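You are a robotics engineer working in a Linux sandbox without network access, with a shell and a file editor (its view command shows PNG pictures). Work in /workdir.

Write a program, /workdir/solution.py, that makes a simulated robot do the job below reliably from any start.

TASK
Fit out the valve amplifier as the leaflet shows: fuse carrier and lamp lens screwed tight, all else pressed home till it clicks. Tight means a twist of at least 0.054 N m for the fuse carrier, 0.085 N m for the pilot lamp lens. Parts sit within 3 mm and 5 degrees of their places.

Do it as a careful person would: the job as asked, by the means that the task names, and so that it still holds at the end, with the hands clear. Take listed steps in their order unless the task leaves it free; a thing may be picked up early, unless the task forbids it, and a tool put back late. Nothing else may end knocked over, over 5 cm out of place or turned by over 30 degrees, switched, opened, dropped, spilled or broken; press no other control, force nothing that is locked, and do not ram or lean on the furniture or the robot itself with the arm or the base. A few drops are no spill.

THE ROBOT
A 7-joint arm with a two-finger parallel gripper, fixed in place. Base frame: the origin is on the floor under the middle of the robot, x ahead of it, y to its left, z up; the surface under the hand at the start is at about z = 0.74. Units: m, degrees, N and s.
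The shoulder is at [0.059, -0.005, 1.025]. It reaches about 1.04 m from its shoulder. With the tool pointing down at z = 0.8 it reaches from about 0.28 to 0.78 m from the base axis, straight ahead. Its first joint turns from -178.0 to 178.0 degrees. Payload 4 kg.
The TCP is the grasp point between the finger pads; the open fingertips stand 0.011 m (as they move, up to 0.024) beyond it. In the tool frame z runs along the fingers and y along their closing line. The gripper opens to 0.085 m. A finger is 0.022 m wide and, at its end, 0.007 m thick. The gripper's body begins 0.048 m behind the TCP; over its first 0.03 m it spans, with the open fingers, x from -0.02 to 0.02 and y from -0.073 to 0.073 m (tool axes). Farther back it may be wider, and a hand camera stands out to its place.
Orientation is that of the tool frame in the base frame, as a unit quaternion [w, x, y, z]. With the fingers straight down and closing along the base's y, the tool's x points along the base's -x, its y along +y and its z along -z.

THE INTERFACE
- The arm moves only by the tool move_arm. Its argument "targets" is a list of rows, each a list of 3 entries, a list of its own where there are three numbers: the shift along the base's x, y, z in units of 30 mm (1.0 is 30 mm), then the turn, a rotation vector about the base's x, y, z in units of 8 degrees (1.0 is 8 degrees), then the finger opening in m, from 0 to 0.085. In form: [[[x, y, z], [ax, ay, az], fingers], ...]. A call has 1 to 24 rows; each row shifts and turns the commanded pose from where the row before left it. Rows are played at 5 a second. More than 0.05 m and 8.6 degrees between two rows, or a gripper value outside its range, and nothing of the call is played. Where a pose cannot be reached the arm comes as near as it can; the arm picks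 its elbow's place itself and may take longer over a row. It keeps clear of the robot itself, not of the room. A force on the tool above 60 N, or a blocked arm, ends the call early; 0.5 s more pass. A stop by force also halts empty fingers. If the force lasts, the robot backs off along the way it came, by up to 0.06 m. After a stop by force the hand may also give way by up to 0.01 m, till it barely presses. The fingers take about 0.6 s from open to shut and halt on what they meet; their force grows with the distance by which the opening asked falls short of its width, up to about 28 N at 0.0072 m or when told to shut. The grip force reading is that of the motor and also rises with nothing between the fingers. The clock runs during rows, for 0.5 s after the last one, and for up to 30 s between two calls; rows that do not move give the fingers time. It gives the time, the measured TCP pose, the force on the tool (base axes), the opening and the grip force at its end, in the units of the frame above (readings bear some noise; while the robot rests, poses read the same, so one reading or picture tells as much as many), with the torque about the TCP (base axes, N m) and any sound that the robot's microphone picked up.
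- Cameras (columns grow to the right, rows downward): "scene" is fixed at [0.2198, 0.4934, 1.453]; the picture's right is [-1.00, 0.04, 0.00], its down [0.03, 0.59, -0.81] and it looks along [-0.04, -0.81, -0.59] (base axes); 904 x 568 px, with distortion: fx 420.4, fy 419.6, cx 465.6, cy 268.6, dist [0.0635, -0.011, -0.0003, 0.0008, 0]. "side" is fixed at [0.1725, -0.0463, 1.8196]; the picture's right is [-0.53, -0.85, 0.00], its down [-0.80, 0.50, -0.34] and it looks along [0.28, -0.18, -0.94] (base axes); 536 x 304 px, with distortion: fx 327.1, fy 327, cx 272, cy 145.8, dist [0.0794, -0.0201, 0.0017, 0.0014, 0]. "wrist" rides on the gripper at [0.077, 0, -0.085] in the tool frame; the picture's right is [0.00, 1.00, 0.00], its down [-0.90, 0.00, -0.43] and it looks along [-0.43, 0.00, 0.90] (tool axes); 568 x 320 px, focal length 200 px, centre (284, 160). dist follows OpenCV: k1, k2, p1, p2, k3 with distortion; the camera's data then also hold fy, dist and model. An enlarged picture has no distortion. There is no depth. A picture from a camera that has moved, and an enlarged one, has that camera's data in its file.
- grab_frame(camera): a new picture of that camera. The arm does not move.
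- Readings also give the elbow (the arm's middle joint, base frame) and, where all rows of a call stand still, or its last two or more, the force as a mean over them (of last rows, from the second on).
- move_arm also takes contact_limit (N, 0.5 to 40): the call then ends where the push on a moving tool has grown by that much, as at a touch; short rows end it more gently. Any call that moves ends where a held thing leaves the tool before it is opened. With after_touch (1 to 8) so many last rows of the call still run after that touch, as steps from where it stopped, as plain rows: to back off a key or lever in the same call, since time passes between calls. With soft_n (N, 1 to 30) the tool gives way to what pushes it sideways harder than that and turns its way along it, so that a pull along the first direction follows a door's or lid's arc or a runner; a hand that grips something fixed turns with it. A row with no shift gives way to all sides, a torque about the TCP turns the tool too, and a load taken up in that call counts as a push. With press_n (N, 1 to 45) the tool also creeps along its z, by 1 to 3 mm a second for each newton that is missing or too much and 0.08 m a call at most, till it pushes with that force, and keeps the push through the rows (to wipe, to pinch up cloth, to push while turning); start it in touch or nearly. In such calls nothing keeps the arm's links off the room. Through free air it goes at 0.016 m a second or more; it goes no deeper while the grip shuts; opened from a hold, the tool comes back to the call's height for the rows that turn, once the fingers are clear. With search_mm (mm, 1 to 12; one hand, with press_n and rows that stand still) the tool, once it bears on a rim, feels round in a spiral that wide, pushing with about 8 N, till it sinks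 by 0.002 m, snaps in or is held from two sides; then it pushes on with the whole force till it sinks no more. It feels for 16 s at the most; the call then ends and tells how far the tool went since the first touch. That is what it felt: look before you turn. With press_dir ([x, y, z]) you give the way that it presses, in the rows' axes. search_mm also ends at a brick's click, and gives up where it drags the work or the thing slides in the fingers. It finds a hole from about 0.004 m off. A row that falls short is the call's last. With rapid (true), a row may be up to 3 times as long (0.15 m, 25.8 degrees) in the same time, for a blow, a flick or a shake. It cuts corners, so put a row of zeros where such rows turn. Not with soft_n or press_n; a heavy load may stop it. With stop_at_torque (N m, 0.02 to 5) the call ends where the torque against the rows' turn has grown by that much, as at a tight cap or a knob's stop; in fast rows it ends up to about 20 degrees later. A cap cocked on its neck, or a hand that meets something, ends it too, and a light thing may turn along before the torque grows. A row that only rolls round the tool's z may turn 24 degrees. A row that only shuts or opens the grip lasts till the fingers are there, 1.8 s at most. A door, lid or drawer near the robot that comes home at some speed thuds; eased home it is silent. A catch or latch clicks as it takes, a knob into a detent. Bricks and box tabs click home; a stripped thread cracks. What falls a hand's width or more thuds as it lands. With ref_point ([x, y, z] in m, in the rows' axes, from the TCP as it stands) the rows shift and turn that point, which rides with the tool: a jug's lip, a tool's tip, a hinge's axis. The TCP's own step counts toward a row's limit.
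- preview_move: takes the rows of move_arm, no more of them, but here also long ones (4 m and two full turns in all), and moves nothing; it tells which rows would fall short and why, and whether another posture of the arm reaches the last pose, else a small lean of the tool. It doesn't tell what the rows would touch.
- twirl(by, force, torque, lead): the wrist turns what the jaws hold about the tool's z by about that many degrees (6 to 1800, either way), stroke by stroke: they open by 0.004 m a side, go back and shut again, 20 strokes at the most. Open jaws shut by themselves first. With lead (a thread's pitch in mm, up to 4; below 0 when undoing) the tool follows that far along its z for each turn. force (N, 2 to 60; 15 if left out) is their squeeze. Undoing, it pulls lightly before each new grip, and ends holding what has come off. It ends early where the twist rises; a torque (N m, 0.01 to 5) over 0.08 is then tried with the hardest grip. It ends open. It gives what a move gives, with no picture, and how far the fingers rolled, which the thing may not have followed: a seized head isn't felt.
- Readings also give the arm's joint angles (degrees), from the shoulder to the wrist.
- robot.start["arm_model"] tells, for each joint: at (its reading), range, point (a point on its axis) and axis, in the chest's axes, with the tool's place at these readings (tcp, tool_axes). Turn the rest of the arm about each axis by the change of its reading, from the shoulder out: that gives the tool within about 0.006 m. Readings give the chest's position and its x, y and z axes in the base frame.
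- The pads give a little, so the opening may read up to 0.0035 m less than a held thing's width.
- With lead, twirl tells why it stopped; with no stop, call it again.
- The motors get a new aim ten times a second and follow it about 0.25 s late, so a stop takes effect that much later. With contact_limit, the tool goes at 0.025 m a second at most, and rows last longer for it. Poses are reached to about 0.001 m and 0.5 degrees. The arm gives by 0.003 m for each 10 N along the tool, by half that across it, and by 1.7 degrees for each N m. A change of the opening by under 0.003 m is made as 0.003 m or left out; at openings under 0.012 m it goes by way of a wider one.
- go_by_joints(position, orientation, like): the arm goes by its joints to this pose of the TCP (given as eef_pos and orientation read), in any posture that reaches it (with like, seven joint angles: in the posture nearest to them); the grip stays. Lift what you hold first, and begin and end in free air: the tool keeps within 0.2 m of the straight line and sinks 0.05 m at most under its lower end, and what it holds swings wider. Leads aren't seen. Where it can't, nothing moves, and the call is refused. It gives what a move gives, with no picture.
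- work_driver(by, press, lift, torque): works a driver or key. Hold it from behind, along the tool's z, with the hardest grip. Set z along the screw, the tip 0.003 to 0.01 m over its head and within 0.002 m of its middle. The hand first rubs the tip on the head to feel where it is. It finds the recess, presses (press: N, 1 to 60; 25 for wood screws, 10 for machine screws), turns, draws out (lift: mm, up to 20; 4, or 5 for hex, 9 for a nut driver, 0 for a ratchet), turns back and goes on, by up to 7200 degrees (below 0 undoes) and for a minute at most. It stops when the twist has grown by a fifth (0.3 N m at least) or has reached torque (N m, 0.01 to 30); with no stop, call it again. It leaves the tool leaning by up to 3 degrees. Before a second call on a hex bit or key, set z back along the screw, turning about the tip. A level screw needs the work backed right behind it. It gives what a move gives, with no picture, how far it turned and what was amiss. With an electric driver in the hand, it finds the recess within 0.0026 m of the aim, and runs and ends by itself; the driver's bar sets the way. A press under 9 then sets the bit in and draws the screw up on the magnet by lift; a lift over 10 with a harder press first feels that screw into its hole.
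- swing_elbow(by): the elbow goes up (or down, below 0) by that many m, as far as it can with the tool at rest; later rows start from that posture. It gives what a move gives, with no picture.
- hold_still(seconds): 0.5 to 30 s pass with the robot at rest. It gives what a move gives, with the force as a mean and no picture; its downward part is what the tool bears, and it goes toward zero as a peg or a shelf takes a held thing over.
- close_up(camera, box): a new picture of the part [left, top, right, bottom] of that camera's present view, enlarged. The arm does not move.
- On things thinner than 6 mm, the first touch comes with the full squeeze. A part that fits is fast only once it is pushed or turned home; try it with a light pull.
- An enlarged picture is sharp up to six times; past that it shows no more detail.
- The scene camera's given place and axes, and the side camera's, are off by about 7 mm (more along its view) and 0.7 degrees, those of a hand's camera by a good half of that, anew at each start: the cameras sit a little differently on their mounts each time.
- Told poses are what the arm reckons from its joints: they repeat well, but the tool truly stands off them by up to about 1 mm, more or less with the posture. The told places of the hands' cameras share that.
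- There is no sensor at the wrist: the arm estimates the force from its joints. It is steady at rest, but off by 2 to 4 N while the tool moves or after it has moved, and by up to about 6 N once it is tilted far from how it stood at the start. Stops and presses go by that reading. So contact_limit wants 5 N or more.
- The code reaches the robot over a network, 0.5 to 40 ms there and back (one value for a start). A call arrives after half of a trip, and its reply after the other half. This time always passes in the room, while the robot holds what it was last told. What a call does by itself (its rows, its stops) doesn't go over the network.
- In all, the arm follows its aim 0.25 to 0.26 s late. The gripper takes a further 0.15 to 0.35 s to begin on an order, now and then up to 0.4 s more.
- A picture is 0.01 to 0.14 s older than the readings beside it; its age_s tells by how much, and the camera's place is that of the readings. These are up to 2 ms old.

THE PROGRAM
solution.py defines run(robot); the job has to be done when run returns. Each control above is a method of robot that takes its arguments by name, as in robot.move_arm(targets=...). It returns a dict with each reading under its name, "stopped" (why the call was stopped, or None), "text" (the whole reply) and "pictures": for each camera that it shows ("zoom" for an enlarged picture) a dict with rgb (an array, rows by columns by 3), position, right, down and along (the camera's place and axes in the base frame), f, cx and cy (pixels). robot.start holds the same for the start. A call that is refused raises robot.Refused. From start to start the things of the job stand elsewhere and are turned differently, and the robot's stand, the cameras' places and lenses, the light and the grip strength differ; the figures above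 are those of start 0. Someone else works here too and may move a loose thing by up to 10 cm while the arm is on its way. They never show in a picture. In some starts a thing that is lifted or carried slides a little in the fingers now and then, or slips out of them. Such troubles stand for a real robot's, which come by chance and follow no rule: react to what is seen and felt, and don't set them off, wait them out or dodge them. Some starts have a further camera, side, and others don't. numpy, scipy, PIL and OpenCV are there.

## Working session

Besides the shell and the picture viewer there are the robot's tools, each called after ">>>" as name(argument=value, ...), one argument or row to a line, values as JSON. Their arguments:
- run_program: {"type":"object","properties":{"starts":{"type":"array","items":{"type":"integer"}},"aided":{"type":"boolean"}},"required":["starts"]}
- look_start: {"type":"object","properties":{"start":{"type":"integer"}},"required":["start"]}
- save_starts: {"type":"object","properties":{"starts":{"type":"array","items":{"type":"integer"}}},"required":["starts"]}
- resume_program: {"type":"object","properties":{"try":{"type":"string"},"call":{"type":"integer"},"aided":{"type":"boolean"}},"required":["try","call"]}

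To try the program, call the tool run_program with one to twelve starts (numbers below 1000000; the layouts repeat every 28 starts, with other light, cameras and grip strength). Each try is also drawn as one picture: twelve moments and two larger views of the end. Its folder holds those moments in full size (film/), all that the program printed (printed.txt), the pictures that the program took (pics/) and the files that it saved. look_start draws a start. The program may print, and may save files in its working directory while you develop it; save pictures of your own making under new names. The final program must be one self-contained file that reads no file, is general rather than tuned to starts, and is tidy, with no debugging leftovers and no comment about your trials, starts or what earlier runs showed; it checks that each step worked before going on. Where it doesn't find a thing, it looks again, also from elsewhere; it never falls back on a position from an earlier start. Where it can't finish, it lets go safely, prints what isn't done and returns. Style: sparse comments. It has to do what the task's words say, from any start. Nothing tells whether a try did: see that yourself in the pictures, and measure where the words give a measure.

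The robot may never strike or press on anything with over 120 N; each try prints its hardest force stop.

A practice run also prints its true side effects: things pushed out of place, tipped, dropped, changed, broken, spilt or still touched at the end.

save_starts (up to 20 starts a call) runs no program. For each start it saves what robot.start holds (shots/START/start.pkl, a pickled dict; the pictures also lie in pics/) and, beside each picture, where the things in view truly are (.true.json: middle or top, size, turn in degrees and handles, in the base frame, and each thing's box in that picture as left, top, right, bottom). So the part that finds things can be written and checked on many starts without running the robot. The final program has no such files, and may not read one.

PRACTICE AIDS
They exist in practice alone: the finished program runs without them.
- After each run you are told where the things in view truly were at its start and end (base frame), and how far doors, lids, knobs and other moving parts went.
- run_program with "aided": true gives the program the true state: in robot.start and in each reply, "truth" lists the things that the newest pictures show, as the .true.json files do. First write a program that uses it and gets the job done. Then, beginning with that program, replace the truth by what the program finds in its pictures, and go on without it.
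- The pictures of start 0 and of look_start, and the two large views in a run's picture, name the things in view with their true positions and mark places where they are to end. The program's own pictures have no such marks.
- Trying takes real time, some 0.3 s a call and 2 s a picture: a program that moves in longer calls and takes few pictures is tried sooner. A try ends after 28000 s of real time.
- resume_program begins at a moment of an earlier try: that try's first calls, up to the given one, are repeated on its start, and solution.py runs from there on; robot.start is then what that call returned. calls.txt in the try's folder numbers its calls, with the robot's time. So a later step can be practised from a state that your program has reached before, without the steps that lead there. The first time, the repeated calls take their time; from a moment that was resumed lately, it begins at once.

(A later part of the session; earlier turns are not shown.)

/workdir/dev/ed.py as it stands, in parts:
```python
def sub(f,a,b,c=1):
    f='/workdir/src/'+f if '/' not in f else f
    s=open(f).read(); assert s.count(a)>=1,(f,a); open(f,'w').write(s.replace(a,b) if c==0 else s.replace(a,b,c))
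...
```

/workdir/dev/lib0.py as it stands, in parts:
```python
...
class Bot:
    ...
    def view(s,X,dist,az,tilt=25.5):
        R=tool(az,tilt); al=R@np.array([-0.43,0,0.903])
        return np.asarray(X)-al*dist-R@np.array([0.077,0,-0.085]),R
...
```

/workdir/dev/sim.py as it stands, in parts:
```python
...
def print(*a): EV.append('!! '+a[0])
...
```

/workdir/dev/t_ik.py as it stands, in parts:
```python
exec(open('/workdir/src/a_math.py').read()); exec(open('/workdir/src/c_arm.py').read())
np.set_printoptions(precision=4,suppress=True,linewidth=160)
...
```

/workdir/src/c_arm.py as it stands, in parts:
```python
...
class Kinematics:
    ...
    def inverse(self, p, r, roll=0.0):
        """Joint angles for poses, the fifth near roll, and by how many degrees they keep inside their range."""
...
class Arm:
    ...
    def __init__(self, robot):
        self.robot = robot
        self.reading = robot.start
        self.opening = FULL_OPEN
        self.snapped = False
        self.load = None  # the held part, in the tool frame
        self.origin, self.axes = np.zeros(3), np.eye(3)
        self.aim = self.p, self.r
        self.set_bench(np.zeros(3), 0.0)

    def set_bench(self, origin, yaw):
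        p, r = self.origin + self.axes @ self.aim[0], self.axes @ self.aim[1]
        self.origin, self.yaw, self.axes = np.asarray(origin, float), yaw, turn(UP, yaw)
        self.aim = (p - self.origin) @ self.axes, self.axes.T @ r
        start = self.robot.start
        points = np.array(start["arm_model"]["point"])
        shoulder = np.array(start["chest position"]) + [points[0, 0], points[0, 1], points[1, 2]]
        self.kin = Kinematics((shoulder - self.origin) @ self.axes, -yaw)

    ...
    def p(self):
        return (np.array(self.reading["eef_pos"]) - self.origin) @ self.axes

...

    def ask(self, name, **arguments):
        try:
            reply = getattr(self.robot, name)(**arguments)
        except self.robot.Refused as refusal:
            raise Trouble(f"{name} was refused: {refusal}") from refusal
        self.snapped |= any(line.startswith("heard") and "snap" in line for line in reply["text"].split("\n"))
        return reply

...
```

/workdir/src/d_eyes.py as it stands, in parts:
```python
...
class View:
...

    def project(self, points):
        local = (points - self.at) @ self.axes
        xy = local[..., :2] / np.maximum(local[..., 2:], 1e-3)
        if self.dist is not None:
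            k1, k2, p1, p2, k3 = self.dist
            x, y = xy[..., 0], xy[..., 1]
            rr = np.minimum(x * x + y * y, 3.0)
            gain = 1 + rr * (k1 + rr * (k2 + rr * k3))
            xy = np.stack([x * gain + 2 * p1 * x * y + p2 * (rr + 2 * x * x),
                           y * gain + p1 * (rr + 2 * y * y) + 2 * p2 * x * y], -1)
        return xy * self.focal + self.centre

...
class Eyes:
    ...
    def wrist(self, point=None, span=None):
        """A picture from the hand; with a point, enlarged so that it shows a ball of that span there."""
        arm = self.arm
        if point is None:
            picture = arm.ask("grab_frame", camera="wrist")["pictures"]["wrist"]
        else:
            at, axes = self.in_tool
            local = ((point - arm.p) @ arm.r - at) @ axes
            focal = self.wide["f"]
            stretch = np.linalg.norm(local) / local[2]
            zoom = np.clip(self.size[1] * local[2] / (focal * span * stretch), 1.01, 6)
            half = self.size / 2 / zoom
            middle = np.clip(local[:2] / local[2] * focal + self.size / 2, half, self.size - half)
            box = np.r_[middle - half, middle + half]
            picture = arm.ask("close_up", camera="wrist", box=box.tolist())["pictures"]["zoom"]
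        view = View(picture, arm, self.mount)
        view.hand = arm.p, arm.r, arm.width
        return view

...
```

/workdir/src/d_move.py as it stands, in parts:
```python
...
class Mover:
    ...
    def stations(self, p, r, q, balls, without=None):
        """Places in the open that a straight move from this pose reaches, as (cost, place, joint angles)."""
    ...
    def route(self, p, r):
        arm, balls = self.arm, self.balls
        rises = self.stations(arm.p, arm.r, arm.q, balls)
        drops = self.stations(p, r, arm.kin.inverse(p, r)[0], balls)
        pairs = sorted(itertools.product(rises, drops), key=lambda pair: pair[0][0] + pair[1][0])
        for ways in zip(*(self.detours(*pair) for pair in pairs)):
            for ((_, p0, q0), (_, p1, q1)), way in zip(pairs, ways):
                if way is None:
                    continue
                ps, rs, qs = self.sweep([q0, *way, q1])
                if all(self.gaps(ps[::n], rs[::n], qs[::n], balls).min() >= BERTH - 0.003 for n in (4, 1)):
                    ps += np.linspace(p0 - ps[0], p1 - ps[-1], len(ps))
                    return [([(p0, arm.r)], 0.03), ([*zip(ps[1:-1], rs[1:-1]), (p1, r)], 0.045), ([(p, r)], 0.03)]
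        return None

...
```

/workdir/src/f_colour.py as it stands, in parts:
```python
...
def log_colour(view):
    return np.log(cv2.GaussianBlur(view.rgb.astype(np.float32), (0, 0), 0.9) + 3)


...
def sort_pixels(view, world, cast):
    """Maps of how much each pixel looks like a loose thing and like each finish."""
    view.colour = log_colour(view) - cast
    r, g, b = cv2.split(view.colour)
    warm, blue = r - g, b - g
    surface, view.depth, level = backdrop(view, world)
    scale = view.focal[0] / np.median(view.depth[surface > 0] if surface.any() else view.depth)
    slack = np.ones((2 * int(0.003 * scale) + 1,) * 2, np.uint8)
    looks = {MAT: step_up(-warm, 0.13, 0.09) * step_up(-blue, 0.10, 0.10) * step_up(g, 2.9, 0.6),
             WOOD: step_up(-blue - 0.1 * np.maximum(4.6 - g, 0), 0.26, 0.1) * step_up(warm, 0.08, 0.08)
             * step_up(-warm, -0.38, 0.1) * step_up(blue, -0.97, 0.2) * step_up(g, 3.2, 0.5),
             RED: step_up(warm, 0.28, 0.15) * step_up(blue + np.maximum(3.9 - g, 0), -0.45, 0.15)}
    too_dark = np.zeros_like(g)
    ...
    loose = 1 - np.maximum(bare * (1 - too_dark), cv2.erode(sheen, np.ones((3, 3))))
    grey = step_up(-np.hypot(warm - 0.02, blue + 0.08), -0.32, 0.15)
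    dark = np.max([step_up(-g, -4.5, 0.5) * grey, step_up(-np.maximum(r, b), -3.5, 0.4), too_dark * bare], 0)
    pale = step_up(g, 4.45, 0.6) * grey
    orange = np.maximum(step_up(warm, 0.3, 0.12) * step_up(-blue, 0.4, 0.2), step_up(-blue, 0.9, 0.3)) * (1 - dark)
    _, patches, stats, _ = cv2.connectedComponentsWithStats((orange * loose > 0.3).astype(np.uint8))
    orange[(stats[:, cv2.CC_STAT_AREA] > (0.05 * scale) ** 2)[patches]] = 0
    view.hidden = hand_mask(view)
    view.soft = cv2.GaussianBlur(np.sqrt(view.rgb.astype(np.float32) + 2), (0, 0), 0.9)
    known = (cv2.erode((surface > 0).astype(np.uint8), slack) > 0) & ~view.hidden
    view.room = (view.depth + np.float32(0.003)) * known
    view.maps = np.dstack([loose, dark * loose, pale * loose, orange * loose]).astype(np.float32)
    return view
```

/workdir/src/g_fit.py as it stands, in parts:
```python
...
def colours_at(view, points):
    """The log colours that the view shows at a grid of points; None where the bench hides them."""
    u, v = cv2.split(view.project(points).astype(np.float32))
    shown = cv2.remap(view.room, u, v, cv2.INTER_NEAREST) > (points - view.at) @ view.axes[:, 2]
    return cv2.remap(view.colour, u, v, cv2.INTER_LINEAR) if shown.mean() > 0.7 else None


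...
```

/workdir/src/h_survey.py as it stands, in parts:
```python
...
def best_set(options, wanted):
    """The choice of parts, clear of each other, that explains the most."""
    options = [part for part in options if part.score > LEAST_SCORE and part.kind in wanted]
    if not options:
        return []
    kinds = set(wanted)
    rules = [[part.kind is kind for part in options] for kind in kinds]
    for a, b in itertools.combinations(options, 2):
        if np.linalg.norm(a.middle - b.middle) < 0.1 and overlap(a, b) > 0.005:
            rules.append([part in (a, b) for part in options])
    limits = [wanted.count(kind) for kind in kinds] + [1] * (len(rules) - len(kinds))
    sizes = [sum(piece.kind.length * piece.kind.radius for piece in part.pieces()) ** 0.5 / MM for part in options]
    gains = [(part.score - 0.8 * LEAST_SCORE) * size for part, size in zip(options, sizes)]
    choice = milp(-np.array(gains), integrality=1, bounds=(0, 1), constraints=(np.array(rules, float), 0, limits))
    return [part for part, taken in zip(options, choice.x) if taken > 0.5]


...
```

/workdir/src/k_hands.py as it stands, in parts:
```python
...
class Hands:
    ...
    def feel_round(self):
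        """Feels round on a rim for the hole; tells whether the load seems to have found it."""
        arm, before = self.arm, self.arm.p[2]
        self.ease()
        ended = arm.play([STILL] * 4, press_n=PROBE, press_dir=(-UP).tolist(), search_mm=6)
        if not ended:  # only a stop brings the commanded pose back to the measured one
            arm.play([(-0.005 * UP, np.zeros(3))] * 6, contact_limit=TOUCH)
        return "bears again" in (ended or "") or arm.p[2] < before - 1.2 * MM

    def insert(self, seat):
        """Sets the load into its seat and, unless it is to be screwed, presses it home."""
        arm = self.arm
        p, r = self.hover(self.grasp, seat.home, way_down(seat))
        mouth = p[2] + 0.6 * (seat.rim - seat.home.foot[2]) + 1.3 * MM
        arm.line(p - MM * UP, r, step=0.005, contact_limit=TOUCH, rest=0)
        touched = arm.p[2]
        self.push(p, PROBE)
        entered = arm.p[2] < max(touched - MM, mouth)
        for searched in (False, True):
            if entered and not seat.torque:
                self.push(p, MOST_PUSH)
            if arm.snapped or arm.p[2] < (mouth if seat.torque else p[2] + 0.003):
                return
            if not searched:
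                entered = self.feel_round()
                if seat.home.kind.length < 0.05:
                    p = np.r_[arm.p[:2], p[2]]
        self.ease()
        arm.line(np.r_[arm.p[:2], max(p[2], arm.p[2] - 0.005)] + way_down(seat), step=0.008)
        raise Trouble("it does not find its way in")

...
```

```bash
cd /workdir && cat src/e_calib.py; grep -h "^bench" runs/018_*/log.txt; sed -n 1,24p runs/018_start33/log.txt | cut -c1-170; head -30 runs/018_start33/calls.txt | tr '\n' ';'
```

```text
# ---------------------------------------------------------------- finding the chassis


CALIBRATION_VIEWS = ((-0.02, -0.07, 90, 30, 0.28), (-0.18, -0.03, 60, 40, 0.30), (0.12, -0.09, -10, -10, 0.23),
                     (0.10, -0.08, 120, -10, 0.24), (0.21, -0.10, 130, 45, 0.30), (0.03, -0.17, 170, 45, 0.28),
                     (-0.24, -0.14, 190, -10, 0.23))


def redness(rgb):
    rgb = rgb.astype(np.float32) + 4
    r, g, b = np.moveaxis(rgb, -1, 0)
    return (r > 1.3 * g) & (r - g > 15) & (np.abs(g - b) < 0.33 * (r - g))


def greenness(rgb):
    r, g, b = np.moveaxis(rgb.astype(np.float32) + 4, -1, 0)
    return (g > 1.12 * r) & (g > 1.02 * b)


def woodiness(rgb):
    r, g, b = np.moveaxis(rgb.astype(np.float32) + 4, -1, 0)
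    return (r > 1.05 * g) & (r < 1.5 * g) & (g > 1.18 * b) & (r > 70)


def rough_bench(views, shoulder):
    """Middle and turn of the red chassis on its wooden board; the views are in the base frame."""
    step, middle = 0.005, np.array([shoulder[0] + 0.3, shoulder[1], 0])
    red, wood = 0, 0
    for view in views:
        half = (0.7, 0.9)
        red = red + view.flatten(redness(view.rgb).astype(np.float32), middle + UP * DECK, half, step)[0]
        wood = wood + view.flatten(woodiness(view.rgb).astype(np.float32), middle + UP * BOARD, half, step)[0]
    grid = np.stack(np.meshgrid(*[np.arange(-90, 91) * step] * 2), -1)
    best = (0, None, None)
    for yaw in range(-90, 90, 2):
        x, y = np.abs(grid @ turn(UP, yaw)[:2, :2]).transpose(2, 0, 1)
        top = (x < DECK_HALF[0]) & (y < DECK_HALF[1])
        rim = (x < DECK_HALF[0] + 0.03) & (y < DECK_HALF[1] + 0.03) & ~top
        board = (x > 0.23) & (x < 0.41) & (y < 0.12)
        score = (cv2.filter2D(red, -1, (top - 0.5 * rim).astype(np.float32) / top.sum(), borderType=0)
                 + cv2.filter2D(wood, -1, 0.4 * board.astype(np.float32) / board.sum(), borderType=0))
        j, i = np.unravel_index(score.argmax(), score.shape)
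        if score[j, i] > best[0]:
            best = score[j, i], middle + np.array([i - score.shape[1] // 2, j - score.shape[0] // 2, 0]) * step, yaw
    score, origin, yaw = best
    if score < 0.35:
        return None
    return origin, yaw if heading(yaw + 90) @ (origin - shoulder) > 0 else wrap(yaw + 180)


def dial_pattern(step):
    x, y = np.meshgrid(*[np.arange(-round(0.02 / step), round(0.02 / step) + 1) * step] * 2)
    pattern = np.zeros(x.shape, np.float32)
    for a in np.radians(np.linspace(-45, 225, 11)):
        along, across = x * np.cos(a) + y * np.sin(a) - 0.0154, y * np.cos(a) - x * np.sin(a)
        pattern += np.exp(-(along / 0.0019) ** 4 - (across / 0.0007) ** 2)
    return pattern, (np.abs(np.hypot(x, y) - 0.0155) < 0.0035).astype(np.float32)


def fine_marks(view, middle, half, step):
    """Thin bright marks on the plane through middle."""
    flat, seen = view.flatten(view.rgb[..., 1].astype(np.float32), middle, half, step)
    size = int(0.003 / step) | 1
    flat = cv2.GaussianBlur(flat, (0, 0), 0.8)
    return np.minimum(cv2.morphologyEx(flat, cv2.MORPH_TOPHAT, np.ones((size, size), np.uint8)), 90) * seen


def peak(score):
    j, i = np.unravel_index(score.argmax(), score.shape)
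    spot = np.array([i, j], float)
    if 0 < i < score.shape[1] - 1 and 0 < j < score.shape[0] - 1:
        for k, (a, b, c) in enumerate((score[j, i - 1:i + 2], score[j - 1:j + 2, i])):
            spot[k] += (a - c) / (2 * (a - 2 * b + c) - 1e-9)
    return spot - (np.array(score.shape[::-1]) - 1) / 2, score[j, i]


def find_dials(view, reach):
    """Pairs of a dial's place and its pixel, for the dials that the view shows whole."""
    step, found = 0.0002, []
    pattern, ring = dial_pattern(step)
    for dial in DIALS:
        if not view.inside(view.project(dial + 0.018 * heading(np.arange(0, 360, 45)))).all():
            continue
        marks = fine_marks(view, dial, (0.02 + reach,) * 2, step)
        spot, score = peak(np.nan_to_num(cv2.matchTemplate(marks, pattern, cv2.TM_CCOEFF_NORMED, mask=ring),
                                         posinf=0, neginf=0))
        if score > 0.7:
            found.append((dial, view.project(dial + np.r_[spot * step, 0])))
    return found


def fit_mount(arm, eyes, sightings):
    """Fits the bench frame and the hand camera's mount to the dials seen; gives the misfit."""
    def misfit(x):
        errors = [x[4:7] / 0.005 * 0.1, x[7:] / 0.007 * 0.1, [x[2] / 0.001 * 0.1]]
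        for view, dials in sightings:
            view.place(x[:3], turn(UP, np.degrees(x[3])), x[4:])
            errors += [(view.on_level(pixel, DECK) - dial)[:2] / MM for dial, pixel in dials]
        return np.concatenate(errors)

    fit = least_squares(misfit, np.r_[arm.origin, np.radians(arm.yaw), eyes.mount], x_scale=0.001,
                        loss="soft_l1", f_scale=0.3)
    arm.set_bench(fit.x[:3], np.degrees(fit.x[3]))
    eyes.mount = fit.x[4:]
    return np.sqrt(np.mean(misfit(fit.x)[7:] ** 2)) * MM


def locate_bench(arm, eyes):
    """Finds the chassis, then calibrates the hand camera on its dials."""
    def look_from_above(origin, yaw):
        arm.set_bench(origin, yaw)
        pose = eyes.pose_for(np.array([0, -0.03, DECK]), 0.36, 90, 25, above=8)
        arm.by_joints(*pose)
        arm.call("hold_still", seconds=0.5)
        arm.set_bench(np.zeros(3), 0.0)
        return eyes.wrist()

    views = [View(picture, arm) for picture in arm.robot.start["pictures"].values()]
    for attempt in range(5):
        arm.set_bench(np.zeros(3), 0.0)
        guess = rough_bench(views, arm.kin.shoulder)
        if guess is None:
            side = (0, 45, -45, 0, 0)[attempt]
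            guess = arm.kin.shoulder * [1, 1, 0] + 0.55 * heading(side), side - 90
        above = look_from_above(*guess)
        views += [above, eyes.fixed("scene")]
        guess = rough_bench([above], arm.kin.shoulder)
        if guess is None:
            continue
        arm.set_bench(*guess)
        if calibrate(arm, eyes):
            return
    raise Trouble("the chassis was not found")


def calibrate(arm, eyes):
    sightings, error, eyes.mount = [], np.inf, np.zeros(6)
    for x, y, azimuth, lean, distance in CALIBRATION_VIEWS:
        pose = eyes.pose_for(np.array([x, y, DECK]), distance, azimuth, lean, above=12)
        if arm.kin.inverse(*pose)[1] < -4 or not eyes.mover.travel(*pose, rest=3):
            continue
        for middle in (DIALS[:3].mean(0), DIALS[2:].mean(0)):
            view = eyes.wrist(middle, 0.10 if azimuth == 90 else 0.13)
            sightings.append((view, find_dials(view, 0.02)))
        if sum(len(dials) for _, dials in sightings) < 3:
            return False
        error = fit_mount(arm, eyes, sightings)
    return sum(len(dials) for _, dials in sightings) >= 16 and error < 0.5 * MM


bench [ 0.5824 -0.3481  0.0002] -135.01276545932296 [-0.0005  0.0041  0.0022  0.0031  0.0027  0.0084] shoulder [ 0.1234 -0.6155  1.0247]
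bench [ 0.5482 -0.3844  0.0002] -135.01840928772992 [-0.0005  0.0015 -0.0018 -0.0003  0.0078 -0.0088] shoulder [ 0.0735 -0.6169  1.0247]
bench [0.4898 0.5105 0.0002] -45.03326372403822 [-0.0025 -0.0011  0.001  -0.0056 -0.0018  0.0027] shoulder [ 0.0574 -0.6649  1.0245]
bench [ 0.581  -0.3489  0.0003] -134.93187173256175 [-0.0023 -0.0039  0.0041 -0.0034 -0.0025  0.0071] shoulder [ 0.121  -0.6153  1.0244]
bench [ 0.5107 -0.4223  0.    ] -135.13680484871324 [-0.0005  0.0023  0.0042 -0.0014  0.0019 -0.0001] shoulder [ 0.0216 -0.6173  1.0248]
bench [ 0.5827 -0.347   0.0007] -134.97301280547586 [-0.0067 -0.0019  0.0065  0.0014  0.0084 -0.0013] shoulder [ 0.1238 -0.6148  1.0241]
bench [ 0.5489 -0.3825  0.0005] -134.78960235378258 [ 0.0023  0.001   0.001   0.0047 -0.0036 -0.012 ] shoulder [ 0.0729 -0.6165  1.0245]
bench [ 0.5818 -0.4204  0.    ] -135.0090575939251 [ 0.0005 -0.004   0.0014 -0.0101 -0.0002  0.0008] shoulder [ 0.0717 -0.6663  1.0247]
bench [0.4924 0.511  0.    ] -45.03584223170737 [-0.0046  0.0051 -0.0033  0.0094  0.0001  0.0041] shoulder [ 0.0561 -0.667   1.025 ]
bench [ 0.5805 -0.3483 -0.    ] -134.98269678121167 [ 0.0024  0.0032 -0.0025 -0.001  -0.0047 -0.0001] shoulder [ 0.1214 -0.6144  1.0249]
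bench [0.4909 0.5113 0.0007] -44.9707982383913 [-0.0015 -0.0031  0.0005 -0.0041 -0.0003 -0.0048] shoulder [ 0.0566 -0.6662  1.024 ]
bench [ 0.582  -0.3475 -0.    ] -134.97448693248643 [ 0.0036  0.0019 -0.0052  0.0005  0.0002 -0.001 ] shoulder [ 0.1232 -0.6149  1.0247]
    c1 t9 go_by_joints   p [   0.6 -109.4 1052.7] F [ 0.3 -0.7  0.6] w 85.2 J [-35, 9, 2, 100, 3, 45, -7] 
    c2 t10 hold_still  {'seconds': 0.5} p [   0.6 -109.4 1052.6] F [ 0.3 -0.6  0.6] w 85.2 J [-35, 10, 2, 100, 3, 45, -7] 
    c5 t14 move_arm 9  p [ -19.9 -173.5  962.5] F [0.7 0.8 0.2] w 85.2 J [-23, 8, 6, 123, 20, 20, -33] 
    c8 t17 move_arm 12  p [-247.9 -149.5  960.5] F [0.9 0.6 0.8] w 85.2 J [24, 38, 23, 86, 31, 57, -98] 
    c11 t19 swing_elbow  {'by': 0.15} p [-246.3 -148.8  960.1] F [1.  0.7 0.5] w 85.2 J [16, 37, 9, 85, 40, 61, -105] ['out of reach, approached as far as the arm can: ro
    c12 t23 move_arm 17  p [123.3 -92.2 945. ] F [0.3 0.2 0.9] w 85.2 J [-53, 34, 5, 79, -14, 68, -82] 
    c15 t28 move_arm 22  p [ 95.2 -74.4 954.9] F [ 1.4 -0.4  1.6] w 85.2 J [-53, 44, -19, 61, 17, 86, 21] 
    c18 t32 move_arm 16  p [ 306.8 -216.2  948.4] F [0.8 1.4 1.1] w 85.2 J [-136, 42, -52, 102, -18, 48, 99] 
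    c21 t36 swing_elbow  {'by': 0.15} p [ 306.8 -216.3  948.1] F [0.9 0.6 1.6] w 85.2 J [-107, 31, -6, 103, -48, 63, 126] ['out of reach, approached as far as the arm can
    c22 t38 move_arm 11  p [ 168.  -195.   930.5] F [ 1.7  0.7 -0.1] w 85.2 J [-92, 39, -14, 93, -32, 74, 132] 
    c25 t42 move_arm 16  p [-243.3 -140.9  944.9] F [ 0.4 -0.4  0.2] w 85.2 J [-7, 44, -1, 61, 10, 81, 60] 
bench [ 0.5489 -0.3825  0.0005] -134.78960235378258 [ 0.0023  0.001   0.001   0.0047 -0.0036 -0.012 ] shoulder [ 0.0729 -0.6165  1.0245]
== seat 0 pilot bulb PILOT call 27 sim 42 real 48
  survey
    c28 t47 move_arm 18  p [257.7  29.9 980.7] F [ 1.3 -0.1  1. ] w 85.2 J [-44, 52, 11, 44, 21, 82, 93] 
    c30 t51 move_arm 16  p [376.6 -30.8 994.7] F [ 1.3 -1.   0.9] w 85.2 J [-73, 47, 8, 46, -14, 81, 50] 
    c32 t54 move_arm 12  p [ 411.5 -161.9  899.1] F [0.7 1.2 0.7] w 85.2 J [-126, 45, -32, 102, -50, 34, 116] 
    c34 t55 swing_elbow  {'by': 0.15} p [ 411.1 -161.6  899.1] F [0.1 1.  0.4] w 85.2 J [-117, 41, -18, 102, -62, 42, 125] ['out of reach, approached as far as the arm ca
    c35 t60 move_arm 22  p [ 394.  -189.7  994.9] F [ 1.  -1.4  0.8] w 85.2 J [-79, 45, 26, 54, -29, 100, -36] 
    c37 t62 swing_elbow  {'by': 0.15} p [ 393.9 -189.9  994.6] F [ 1.4 -0.4 -0.2] w 85.2 J [-83, 44, 15, 54, -23, 99, -39] ['out of reach, approached as far as the arm ca
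    c38 t66 move_arm 17  p [ 329.8 -127.   994.5] F [ 0.4 -0.3  0.7] w 85.2 J [-67, 53, 5, 36, 5, 109, 27] 
    c40 t69 move_arm 17  p [ 227.3 -190.3  980.3] F [ 1.5 -0.1 -0.3] w 85.2 J [-53, 23, -11, 99, 38, 65, 69] 
    c42 t74 move_arm 19  p [ 374.9 -355.6  931.5] F [1.  1.4 1.3] w 85.2 J [-132, 23, -11, 118, -48, 52, 127] 
    c44 t77 move_arm 15  p [ 171.7 -209.5  932.4] F [1.  0.3 1. ] w 85.2 J [-96, 40, -25, 89, -19, 75, 127] 
1 8.9 s go_by_joints;2 10.0 s hold_still;3 10.0 s grab_frame;4 10.0 s grab_frame;5 13.7 s move_arm;6 13.7 s close_up;7 13.9 s close_up;8 17.1 s move_arm;9 17.1 s close_up;10 17.4 s close_up;11 18.9 s swing_elbow;12 22.9 s move_arm;13 22.9 s close_up;14 23.1 s close_up;15 28.4 s move_arm;16 28.4 s close_up;17 28.6 s close_up;18 32.5 s move_arm;19 32.5 s close_up;20 32.8 s close_up;21 35.5 s swing_elbow;22 38.2 s move_arm;23 38.3 s close_up;24 38.5 s close_up;25 42.5 s move_arm;26 42.6 s close_up;27 42.9 s close_up;28 47.2 s move_arm;29 47.2 s close_up;30 51.0 s move_arm;
```

```bash
cd /workdir && for k in bulb fuse lens knob "small valve" rectifier power handle; do echo "== $k"; python3 dev/t26.py 01[78] "$k" | grep " S" | sed -E 's/^(01[0-9]s[0-9]+ s[0-9]+ tilt [0-9]+) .* (\S+ \S+ S\S+ \S+) .* (\S+ \S+)$/\1 | \2 .. \3/' | cut -c1-120; done
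```

```text
== bulb
018s10 s0 tilt 0 | 6/12 6/-0 S1/6(0.5,-0.9) 0/4 .. -1/15*(0.5,-1.2) -1/0
== fuse
== lens
018s31 s2 tilt 0 cam- az75 err [0.5 1.2 0.4] t0.2/0  6/2 6/5 6/8 6/11 6/14 6/2 S3/7(-1.3,-1.0)
== knob
018s33 s6 tilt 0 cam- az90 err [-0.5 -1.7 -0.1] t0.3/1  9/1 8/4 8/6 8/9 8/11 9/0 S-1/7*(1.3,-2.4) -1/2
018s35 s5 tilt 0 cam- az90 err [ 0.3  1.3 -0.2] t0.4/0  10/-0 10/2 10/5 10/7 9/10 9/0 S0/6*(-1.9,-0.6) 0/0
== small valve
017s4 s10 tilt 15 cam+ az105 err [ 0.3 -0.8 -0.9] t0.3/1  7/0 7/2 7/5 6/7 6/9 6/0 S6/6(0.8,-1.6)
017s6 s8 tilt 0 cam- az105 err [ 0.5 -1.   0.5] t0.3/1  9/2 9/5 9/6 8/7 8/10 9/2 S7/8(-0.4,-4.4) 16/-2
018s31 s9 tilt 0 cam- az105 err [1.  0.5 0.7] t0.2/1  10/1 9/4 9/6 9/8 9/10 10/14 9/0 S4/8(-1.2,-2.8) 0/-4*(-1.4,-2.3) 0
018s35 s9 tilt 0 cam- az105 err [-0.2  0.7 -1.1] t0.3/0  8/-1 8/2 8/4 8/6 8/9 8/11 8/0 S3/7(-2.0,-1.8) -1/-5*(-1.9,-1.7)
018s35 s10 tilt 15 | 8/11 8/0 S3/7(-2.6,-1.7) 3/1 .. -1/13*(-2.2,-2.1) -1/0
== rectifier
017s6 s14 tilt 15 | 11/12 11/1 S4/7(-4.6,-1.5) 4/4 .. -2/17*(-2.5,-0.8) -2/2
018s35 s14 tilt 15 | 13/11 13/-0 S4/7(-1.4,3.4) 4/-1 .. -1/19*(-0.7,-0.1) -1/-1
== power
== handle
```

```bash
cd /workdir && cat > dev/t32.py <<'E'
import glob,re,sys,numpy as np
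# snap offsets per run
for d in sorted(glob.glob(f'/workdir/runs/{sys.argv[1]}*')):
    out=[];D=[]
    for l in open(d+'/log.txt'):
        if l.startswith('== seat'): seat=l.split()[2]
        if l.startswith('  hover'): P=np.array(re.search(r'\[(.*?)\]',l)[1].split(),float)
        m=re.search(r'done #\d+ err \[(.*?)\]',l)
        if m and np.abs(np.array(m[1].split(),float)).max()<5: D.append(np.array(m[1].split(),float))
        if 'snap' in l and l.startswith('    c'):
            m=re.search(r'p \[(.*?)\] F \[(.*?)\]',l)
            if m: p=np.array(m[1].split(),float); out.append((seat,(p-P)[:2]))
    if D: print(d.split('_start')[-1],'true',-np.median(D,0)[:2].round(1),'|',' '.join(f'{s}:{o[0]:.1f},{o[1]:.1f}' for s,o in out))
E
python3 dev/t32.py 018
```

```text
1 true [ 0.7 -0.2] | 0:0.2,-0.5 3:0.6,-0.1 4:0.9,-1.0 5:0.2,-1.5 6:-0.1,0.3 7:0.4,-0.6 8:0.5,0.6 9:0.6,0.0 10:0.2,-0.3 11:0.6,-0.2 12:0.3,0.2 13:0.3,-0.2 14:0.3,0.0 15:0.5,-0.1 16:0.8,-0.2 17:0.4,0.4 18:0.3,0.0
10 true [ 1.  -1.2] | 0:0.5,-1.2 3:0.8,-0.8 4:0.5,-1.1 5:0.7,-1.2 6:0.7,-0.1 7:0.4,-1.7 8:0.3,-0.3 9:0.5,-0.5 10:0.5,-0.6 11:0.4,-0.6 12:-0.3,-2.3 13:0.1,-0.7 14:0.7,-0.5 15:0.3,-1.1 16:0.9,-1.2 17:0.7,-0.2 18:0.8,0.1
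2 true [-0.4  1. ] | 0:-0.2,0.1 3:-0.3,0.1 4:-0.3,-0.3 5:-0.2,0.3 6:-0.4,0.0 7:-0.1,-0.3 8:-0.3,-0.4 9:-0.2,0.1 10:-0.4,0.1 11:-0.3,-0.5 12:-0.2,0.2 13:0.0,0.4 14:0.0,-0.2 15:-1.1,-0.6 16:0.4,0.0 17:-0.4,0.0 18:-0.4,0.1
28 true [-1.  -0.2] | 0:-1.1,1.1
31 true [-1.9 -2. ] | 0:-0.9,1.0 3:-1.9,0.3 4:-1.7,-0.1 5:-1.0,-0.2 6:-1.6,-0.6 7:-1.2,-0.6 8:-1.2,-1.2 9:-1.4,-2.3 10:-1.3,-1.1 11:1.4,-0.5 12:-1.1,0.5 13:-1.9,-0.9 14:-0.7,-0.5 15:-1.1,-1.5 16:-1.3,-1.4 17:-0.7,0.0 18:-1.0,-0.3
32 true [1.2 0.4] | 0:1.2,-0.4 3:1.6,0.2 4:1.5,-0.5 5:1.4,-0.3 6:1.4,-0.5 7:1.2,0.7 8:1.1,0.6 9:1.4,0.8 10:0.8,0.3 11:1.6,0.6 12:1.6,0.7 13:1.9,0.5 14:0.9,1.2 15:0.9,0.5 16:0.3,0.4 17:1.4,0.1 18:1.3,-0.4
33 true [ 2.6 -0.6] | 0:1.2,-0.8 3:1.5,-0.8 4:1.3,-0.1 5:1.2,-0.3 6:1.3,-2.4 7:1.1,0.4 8:1.0,0.5 9:0.9,0.5 10:1.1,0.6 11:2.1,-0.9 12:2.4,-1.0 13:0.8,-0.7 14:1.2,0.5 15:1.3,-0.4 16:1.1,-0.2 17:2.2,-0.9 18:1.6,-0.2
34 true [-0.7 -0.9] | 0:-0.1,0.0 3:-1.2,0.4 4:-1.0,0.2 5:-1.0,0.1 6:-0.8,0.0 7:-0.7,-1.0 8:-0.8,-1.0 9:-0.8,-0.6 10:-0.8,-1.2 11:-1.4,-1.1 12:-0.3,-0.6 13:-1.4,-0.8 14:-0.6,-0.4 15:-0.9,-0.4 16:-0.6,-0.4 17:-0.6,0.0 18:-0.8,-0.8
35 true [-1.8 -1.2] | 0:-2.0,0.7 3:-2.3,0.0 4:-2.1,-0.4 5:-1.9,-0.6 6:-1.8,-0.1 7:-2.4,-1.3 8:-1.3,-1.6 9:-1.9,-1.7 10:-2.2,-2.1 11:-1.7,-1.6 12:-1.7,-1.6 13:-0.2,-0.7 14:-0.7,-0.1 15:-2.4,-1.1 16:-1.2,-1.9 17:-2.2,-0.9 18:-1.8,-0.1
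39 true [-0.7  0.8] | 0:-0.5,-0.1 3:-0.2,-0.2 4:-0.5,0.1 5:-0.5,0.0 6:-0.4,-0.4 7:-0.9,1.6 8:-0.2,-0.4 9:-0.1,-0.9 10:0.0,-0.8 11:-0.8,-0.2 12:-0.7,0.3 13:-0.6,0.6 14:-0.4,0.5 15:-0.8,-0.6 16:-0.8,0.1 17:-0.8,0.1 18:-0.6,-0.4
41 true [-0.7 -0.3] | 0:-0.5,0.2 3:-0.6,0.4 4:-0.8,0.5 5:-0.6,0.4
9 true [0.8 0.3] | 0:1.0,0.1 3:1.3,-0.2 4:0.9,0.0 5:0.9,-0.6 6:1.0,-0.3 7:0.7,-0.3 8:0.7,0.1 9:0.9,0.3 10:0.7,0.3 11:1.5,-0.4 12:0.6,0.7 13:0.1,0.2 14:0.8,-0.3 15:0.7,-0.2 16:0.9,-0.4 17:0.7,-0.3 18:0.8,-0.3
```

```bash
cd /workdir && python3 - <<'E'
exec(open('/workdir/dev/ed.py').read())
# memory
sub('f_colour.py','''    view.colour = log_colour(view) - cast
    r, g, b = cv2.split(view.colour)
''','''    view.cast = cast
    r, g, b = cv2.split(log_colour(view) - cast)
''')
sub('f_colour.py','''    view.soft = cv2.GaussianBlur(np.sqrt(view.rgb.astype(np.float32) + 2), (0, 0), 0.9)
''','')
sub('d_eyes.py','''    def project(self, points):''','''    @functools.cached_property
    def soft(self):
        return cv2.GaussianBlur(np.sqrt(self.rgb.astype(np.float32) + 2), (0, 0), 0.9)

    def project(self, points):''')
sub('g_fit.py','''    return cv2.remap(view.colour, u, v, cv2.INTER_LINEAR) if''','''    return cv2.remap(log_colour(view), u, v, cv2.INTER_LINEAR) - view.cast if''')
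sub('h_survey.py','''    choice = milp(-np.array(gains), integrality=1, bounds=(0, 1), constraints=(np.array(rules, float), 0, limits))
''','''    choice = milp(-np.array(gains), integrality=1, bounds=(0, 1), constraints=(np.array(rules, float), 0, limits),
                  options={"time_limit": 60})
''')
# hand offset learning
sub('c_arm.py','''        self.origin, self.axes = np.zeros(3), np.eye(3)
''','''        self.origin, self.axes = np.zeros(3), np.eye(3)
        self.offset = np.zeros(3)  # of the hand's own reckoning from the camera's
''')
sub('c_arm.py','''- self.origin) @ self.axes

    @property
    def r(self)''','''- self.origin) @ self.axes - self.offset

    @property
    def r(self)''')
sub('c_arm.py','''    def ask(self''','''    def learn(self, p):
        """Takes note that a seat has drawn the tool to where the camera puts p."""
        change = 0.5 * (self.p - p).clip(-0.002, 0.002) * [1, 1, 0]
        self.offset = self.offset + change
        self.aim = self.aim[0] - change, self.aim[1]

    def ask(self''')
sub('d_eyes.py','view.hand = arm.p, arm.r','view.hand = arm.p + arm.offset, arm.r')
sub('k_hands.py','''        touched = arm.p[2]
''','''        touched, planned = arm.p[2], p
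''')
sub('k_hands.py','''            if arm.snapped or arm.p[2] < (mouth''','''            if arm.snapped:
                return arm.learn(planned)
            if arm.p[2] < (mouth''')
sub('k_hands.py','arm.p[2] < before - 1.2 * MM','arm.p[2] < before - 2.6 * MM')
sub('d_move.py','''        rises = self.stations(arm.p, arm.r, arm.q, balls)
''','''        rises = (self.stations(arm.p, arm.r, arm.q, balls)
                 or self.stations(arm.p, arm.r, arm.kin.inverse(arm.p, arm.r)[0], balls))
''')
E
python3 dev/tile.py 018_start32 71,73 1500; sed -n 665,700p runs/018_start32/log.txt | cut -c1-170 | sed 's/ J \[[^]]*\]//' | head -24; cat dev/sim.py
```

```text
    c663 t1431 move_arm 2  p [-199.2 -262.3  775.4] F [ 0.2 -1.9 -2.5] w 42.3 
    c664 t1432 move_arm 5  p [-199.  -268.4  799.1] F [ 0.9 -1.6 -2.9] w 42.3 
  put at power valve [-199.9 -230.6  755.5] az  -90 tilt  90.1 sc 0.21
    c665 t1437 move_arm 15  p [-217.4 -321.5  848.8] F [-0.7 -2.4 -1.7] w 42.3 
    c667 t1442 move_arm 24  p [-216.1 -304.5  879.4] F [-1.6  0.8  0. ] w 42.3 
    c668 t1444 move_arm 2  p [-215.9 -304.2  879.3] F [-1.6  0.8  0. ] w 42.3 
    c670 t1445 swing_elbow  {'by': 0.15} p [-215.6 -303.8  879.7] F [-0.9  0.9  0.4] w 42.3 ['out of reach, approached as far as the arm can
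    c671 t1448 move_arm 9  p [-166.8 -148.7  852.8] F [-2.3  0.8 -0.3] w 42.3 
  examine #74 power valve [-207.1 -219.5  753.6] az  -72 tilt  91.1 sc 0.18 err [-0.3 -2.1 -0.7] tilt 91.1/92 moved [-7.1 11.1 -1.9] 18
  take tilt  60 cam- w 29 open 45 h 48 lean  31 cost 2.3 at [-201.3 -237.6  770.8]
    c673 t1456 move_arm 1  p [-166.9 -148.7  852.8] F [-2.6  0.5 -0.2] w 45.6 
    c674 t1461 move_arm 18  p [-197.7 -249.8  792. ] F [-1.4 -1.1 -2.2] w 45.6 
  confirm #75 region 0.43 off [-0.1  0.4  1.6] edge 0.21 off [-1.2  1.5  0. ] err [-0.3 -2.1 -0.7] tilt 91.1/92
    c676 t1463 move_arm 5 {'contact_limit': 8} p [-201.4 -237.8  771.1] F [-0.1 -1.2  0.1] w 45.6 
    c677 t1465 move_arm 1  p [-201.3 -237.7  771. ] F [-0.1 -1.2  0. ] w 28.8 
    c678 t1467 move_arm 4  p [-201.2 -237.3  778.5] F [-1.3 -2.1 -0.5] w 28.8 
    c679 t1472 move_arm 24  p [  81.8  -14.3 1013.5] F [-1.4 -1.7 -2. ] w 28.8 
    c680 t1475 move_arm 11  p [124.2 -21.7 878.2] F [-2.5 -1.9 -0.2] w 28.8 
  hover [124.6 -20.6 856.3] lean 60 az -45
  held #76 | before err [-1.3  0.6  2.2] tilt 0.2/1 |
    c682 t1478 move_arm 6 {'contact_limit': 6} p [124.5 -19.5 864.9] F [-3.5 -2.3 -4.5] w 28.8 ["stopped in row 6: the force on the to
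    c683 t1479 move_arm 2  p [124.2 -19.4 867.7] F [-1.6 -1.3  2.5] w 28.8 
    c684 t1480 move_arm 2  p [124.9 -19.4 867.2] F [-2.3 -0.3  3.5] w 28.8 
    c685 t1481 move_arm 2  p [124.8 -19.6 866.7] F [-2.2 -0.5  6.3] w 28.8 
"""kinematic dry run: python3 dev/sim.py '[(parts layout, stand layout, seed)]'"""
exec(open('/workdir/dev/exp.py').read())
KN={k.name:k for k in ALL}
def gd(k): return f"tilt {k.grasp.tilt:3.0f} cam{'+' if k.grasp.r[2,0]>0 else '-'} w {k.grasp.width*1000:.0f} open {k.opening*1000:.0f} lean {angle_between(k.r[:,2],-UP):3.0f} cost {k.cost:.1f}"
class Sim:
    Refused=KeyError
    def __init__(s,n): s.start=start_of(n); s.rd={k:v for k,v in s.start.items() if k!='pictures'}; s.t=0
    def set(s,p,r,w):
        A=s.F.arm; q,room=A.kin.inverse(p,r,s.rd['joint angles'][4])
        if room<-14: q,room=A.kin.inverse(p,r)
        s.rd=dict(s.rd,eef_pos=(A.origin+A.axes@p).tolist(),orientation=np.roll(Rotation.from_matrix(A.axes@r).as_quat(),1).tolist(),width=w,stopped=None,text='')
        s.rd['joint angles']=list(q); s.rd['fingers rolled']=700; return s.rd
    def move_arm(s,targets,**k):
        A=s.F.arm; p,r=A.p,A.r
        for sh,sp,w in targets:
            p=p+np.array(sh)@A.axes*0.03; r=Rotation.from_rotvec(np.array(sp)@A.axes*8,degrees=True).as_matrix()@r; s.t+=0.2
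            if 'contact_limit' in k and A.load is not None and s.laying:
                p[2]+=max(0,TABLE-A.load.carried(p,r).skin()[:,2].min())
            s.set(p,r,w or s.gw)
        return s.rd
    def swing_elbow(s,by): return s.rd
    def twirl(s,**k): return dict(s.rd,text='rose to the torque')
def patch(cls,name,g):
    f=getattr(cls,name); setattr(cls,name,lambda s,*a,**k:g(f,s,*a,**k))
EV=[]
def ex(f,s,part):
    side=bearing(part.axis) if abs(part.axis[2])<0.9 else 0
    for sd in (side,45),(side+(90 if abs(side)>90 else -90),40),(side+180,45): s.eyes.go_and_see(part.middle,slant(*sd),0.2,0.07,part)
    for seat in SEATS:
        if stands_in(part,seat): return part
    return part
patch(Scout,'examine',ex); patch(Scout,'confirm',lambda *a:None); patch(Scout,'survey',lambda *a:None); patch(Eyes,'wrist',lambda *a,**k:None)
if hasattr(Scout,'in_hand'): patch(Scout,'in_hand',lambda *a:None)
def grip(f,s,part,pick):
    s.arm.robot.gw=pick.grasp.width
    if pick.cost>5 or '-v' in sys.argv: EV.append(f'grip {desc(part)[:-8]} {gd(pick)}')
    return f(s,part,pick)
patch(Hands,'grip',grip)
def push(f,s,*a): s.arm.snapped=True
patch(Hands,'push',push)
def pd(f,s):
    s.arm.robot.laying=True; b=f(s); s.arm.robot.laying=False; b.laid=1; EV.append('put '+desc(b)[:-8]); return b
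patch(Hands,'put_down',pd)
def tr(f,s,*a,**k):
    ok=f(s,*a,**k)
    if not ok: EV.append('noway '+sys._getframe(2).f_code.co_name)
    return ok
patch(Mover,'travel',tr)
locate_bench=lambda *a:None
def print(*a): EV.append('!! '+a[0])
def scatter(W,seed):
    ch=np.random.default_rng(seed)
    for i in ch.choice(len(W.loose),6,replace=False):
        old=W.loose[i]
        if old.kind is HANDLE: continue
        for _ in range(200):
            ax=UP if not old.kind.peg and ch.random()<0.4 else heading(ch.uniform(0,360)); m=old.middle+ch.uniform(0.03,0.1)*heading(ch.uniform(0,360))
            b=Part.about(old.kind,m,ax,0.3); b=b.moved((0.80-b.skin()[:,2].min())*UP)
            while W.distance(b.skin(),without=old).min()>0.0006 and b.middle[2]>0.7: b=b.moved(-MM*UP)
            low=b.skin()[:,2].min()
            if min(abs(low-TABLE),abs(low-BOARD))<0.0012 and rest_gaps(b.kind,b.middle[None],b.axis[None],W)[1][0]<0.003: W.loose[i]=b; break
if __name__=='__main__':
  import builtins
  for n,m,seed in eval(sys.argv[1]):
    R=Sim(m); F=R.F=Fitter(R); R.laying=False; o,yaw,F.eyes.mount=pickle.load(open(f'/workdir/dev/cal{m}.pkl','rb')); F.arm.set_bench(o,yaw); W=F.world
    F.arm.reading=R.set(np.array([0,-0.2,1.0]),hand_axes(90),0.085); F.arm.sync()
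    W.loose=[Part(KN[k],f,a,s) for k,f,a,s in pickle.load(open(f'data/{n}/found.pkl','rb'))]; W.heaps=pickle.load(open(f'data/{n}/heap.pkl','rb')); W.unseen=[]; F.stale=False
    if seed: scatter(W,seed)
    EV.clear(); t0=time.time(); F.work()
    builtins.print(f'== {n} {m} {seed} open {len(F.open_seats)} cpu {time.time()-t0:.0f} motion {R.t:.0f}',flush=True)
    for e,g in itertools.groupby(EV):
        c=len(list(g))
        if '-q' not in sys.argv or e[:2] in('!!',): builtins.print('   ',e,'x%d'%c if c>1 else '',flush=True)
```

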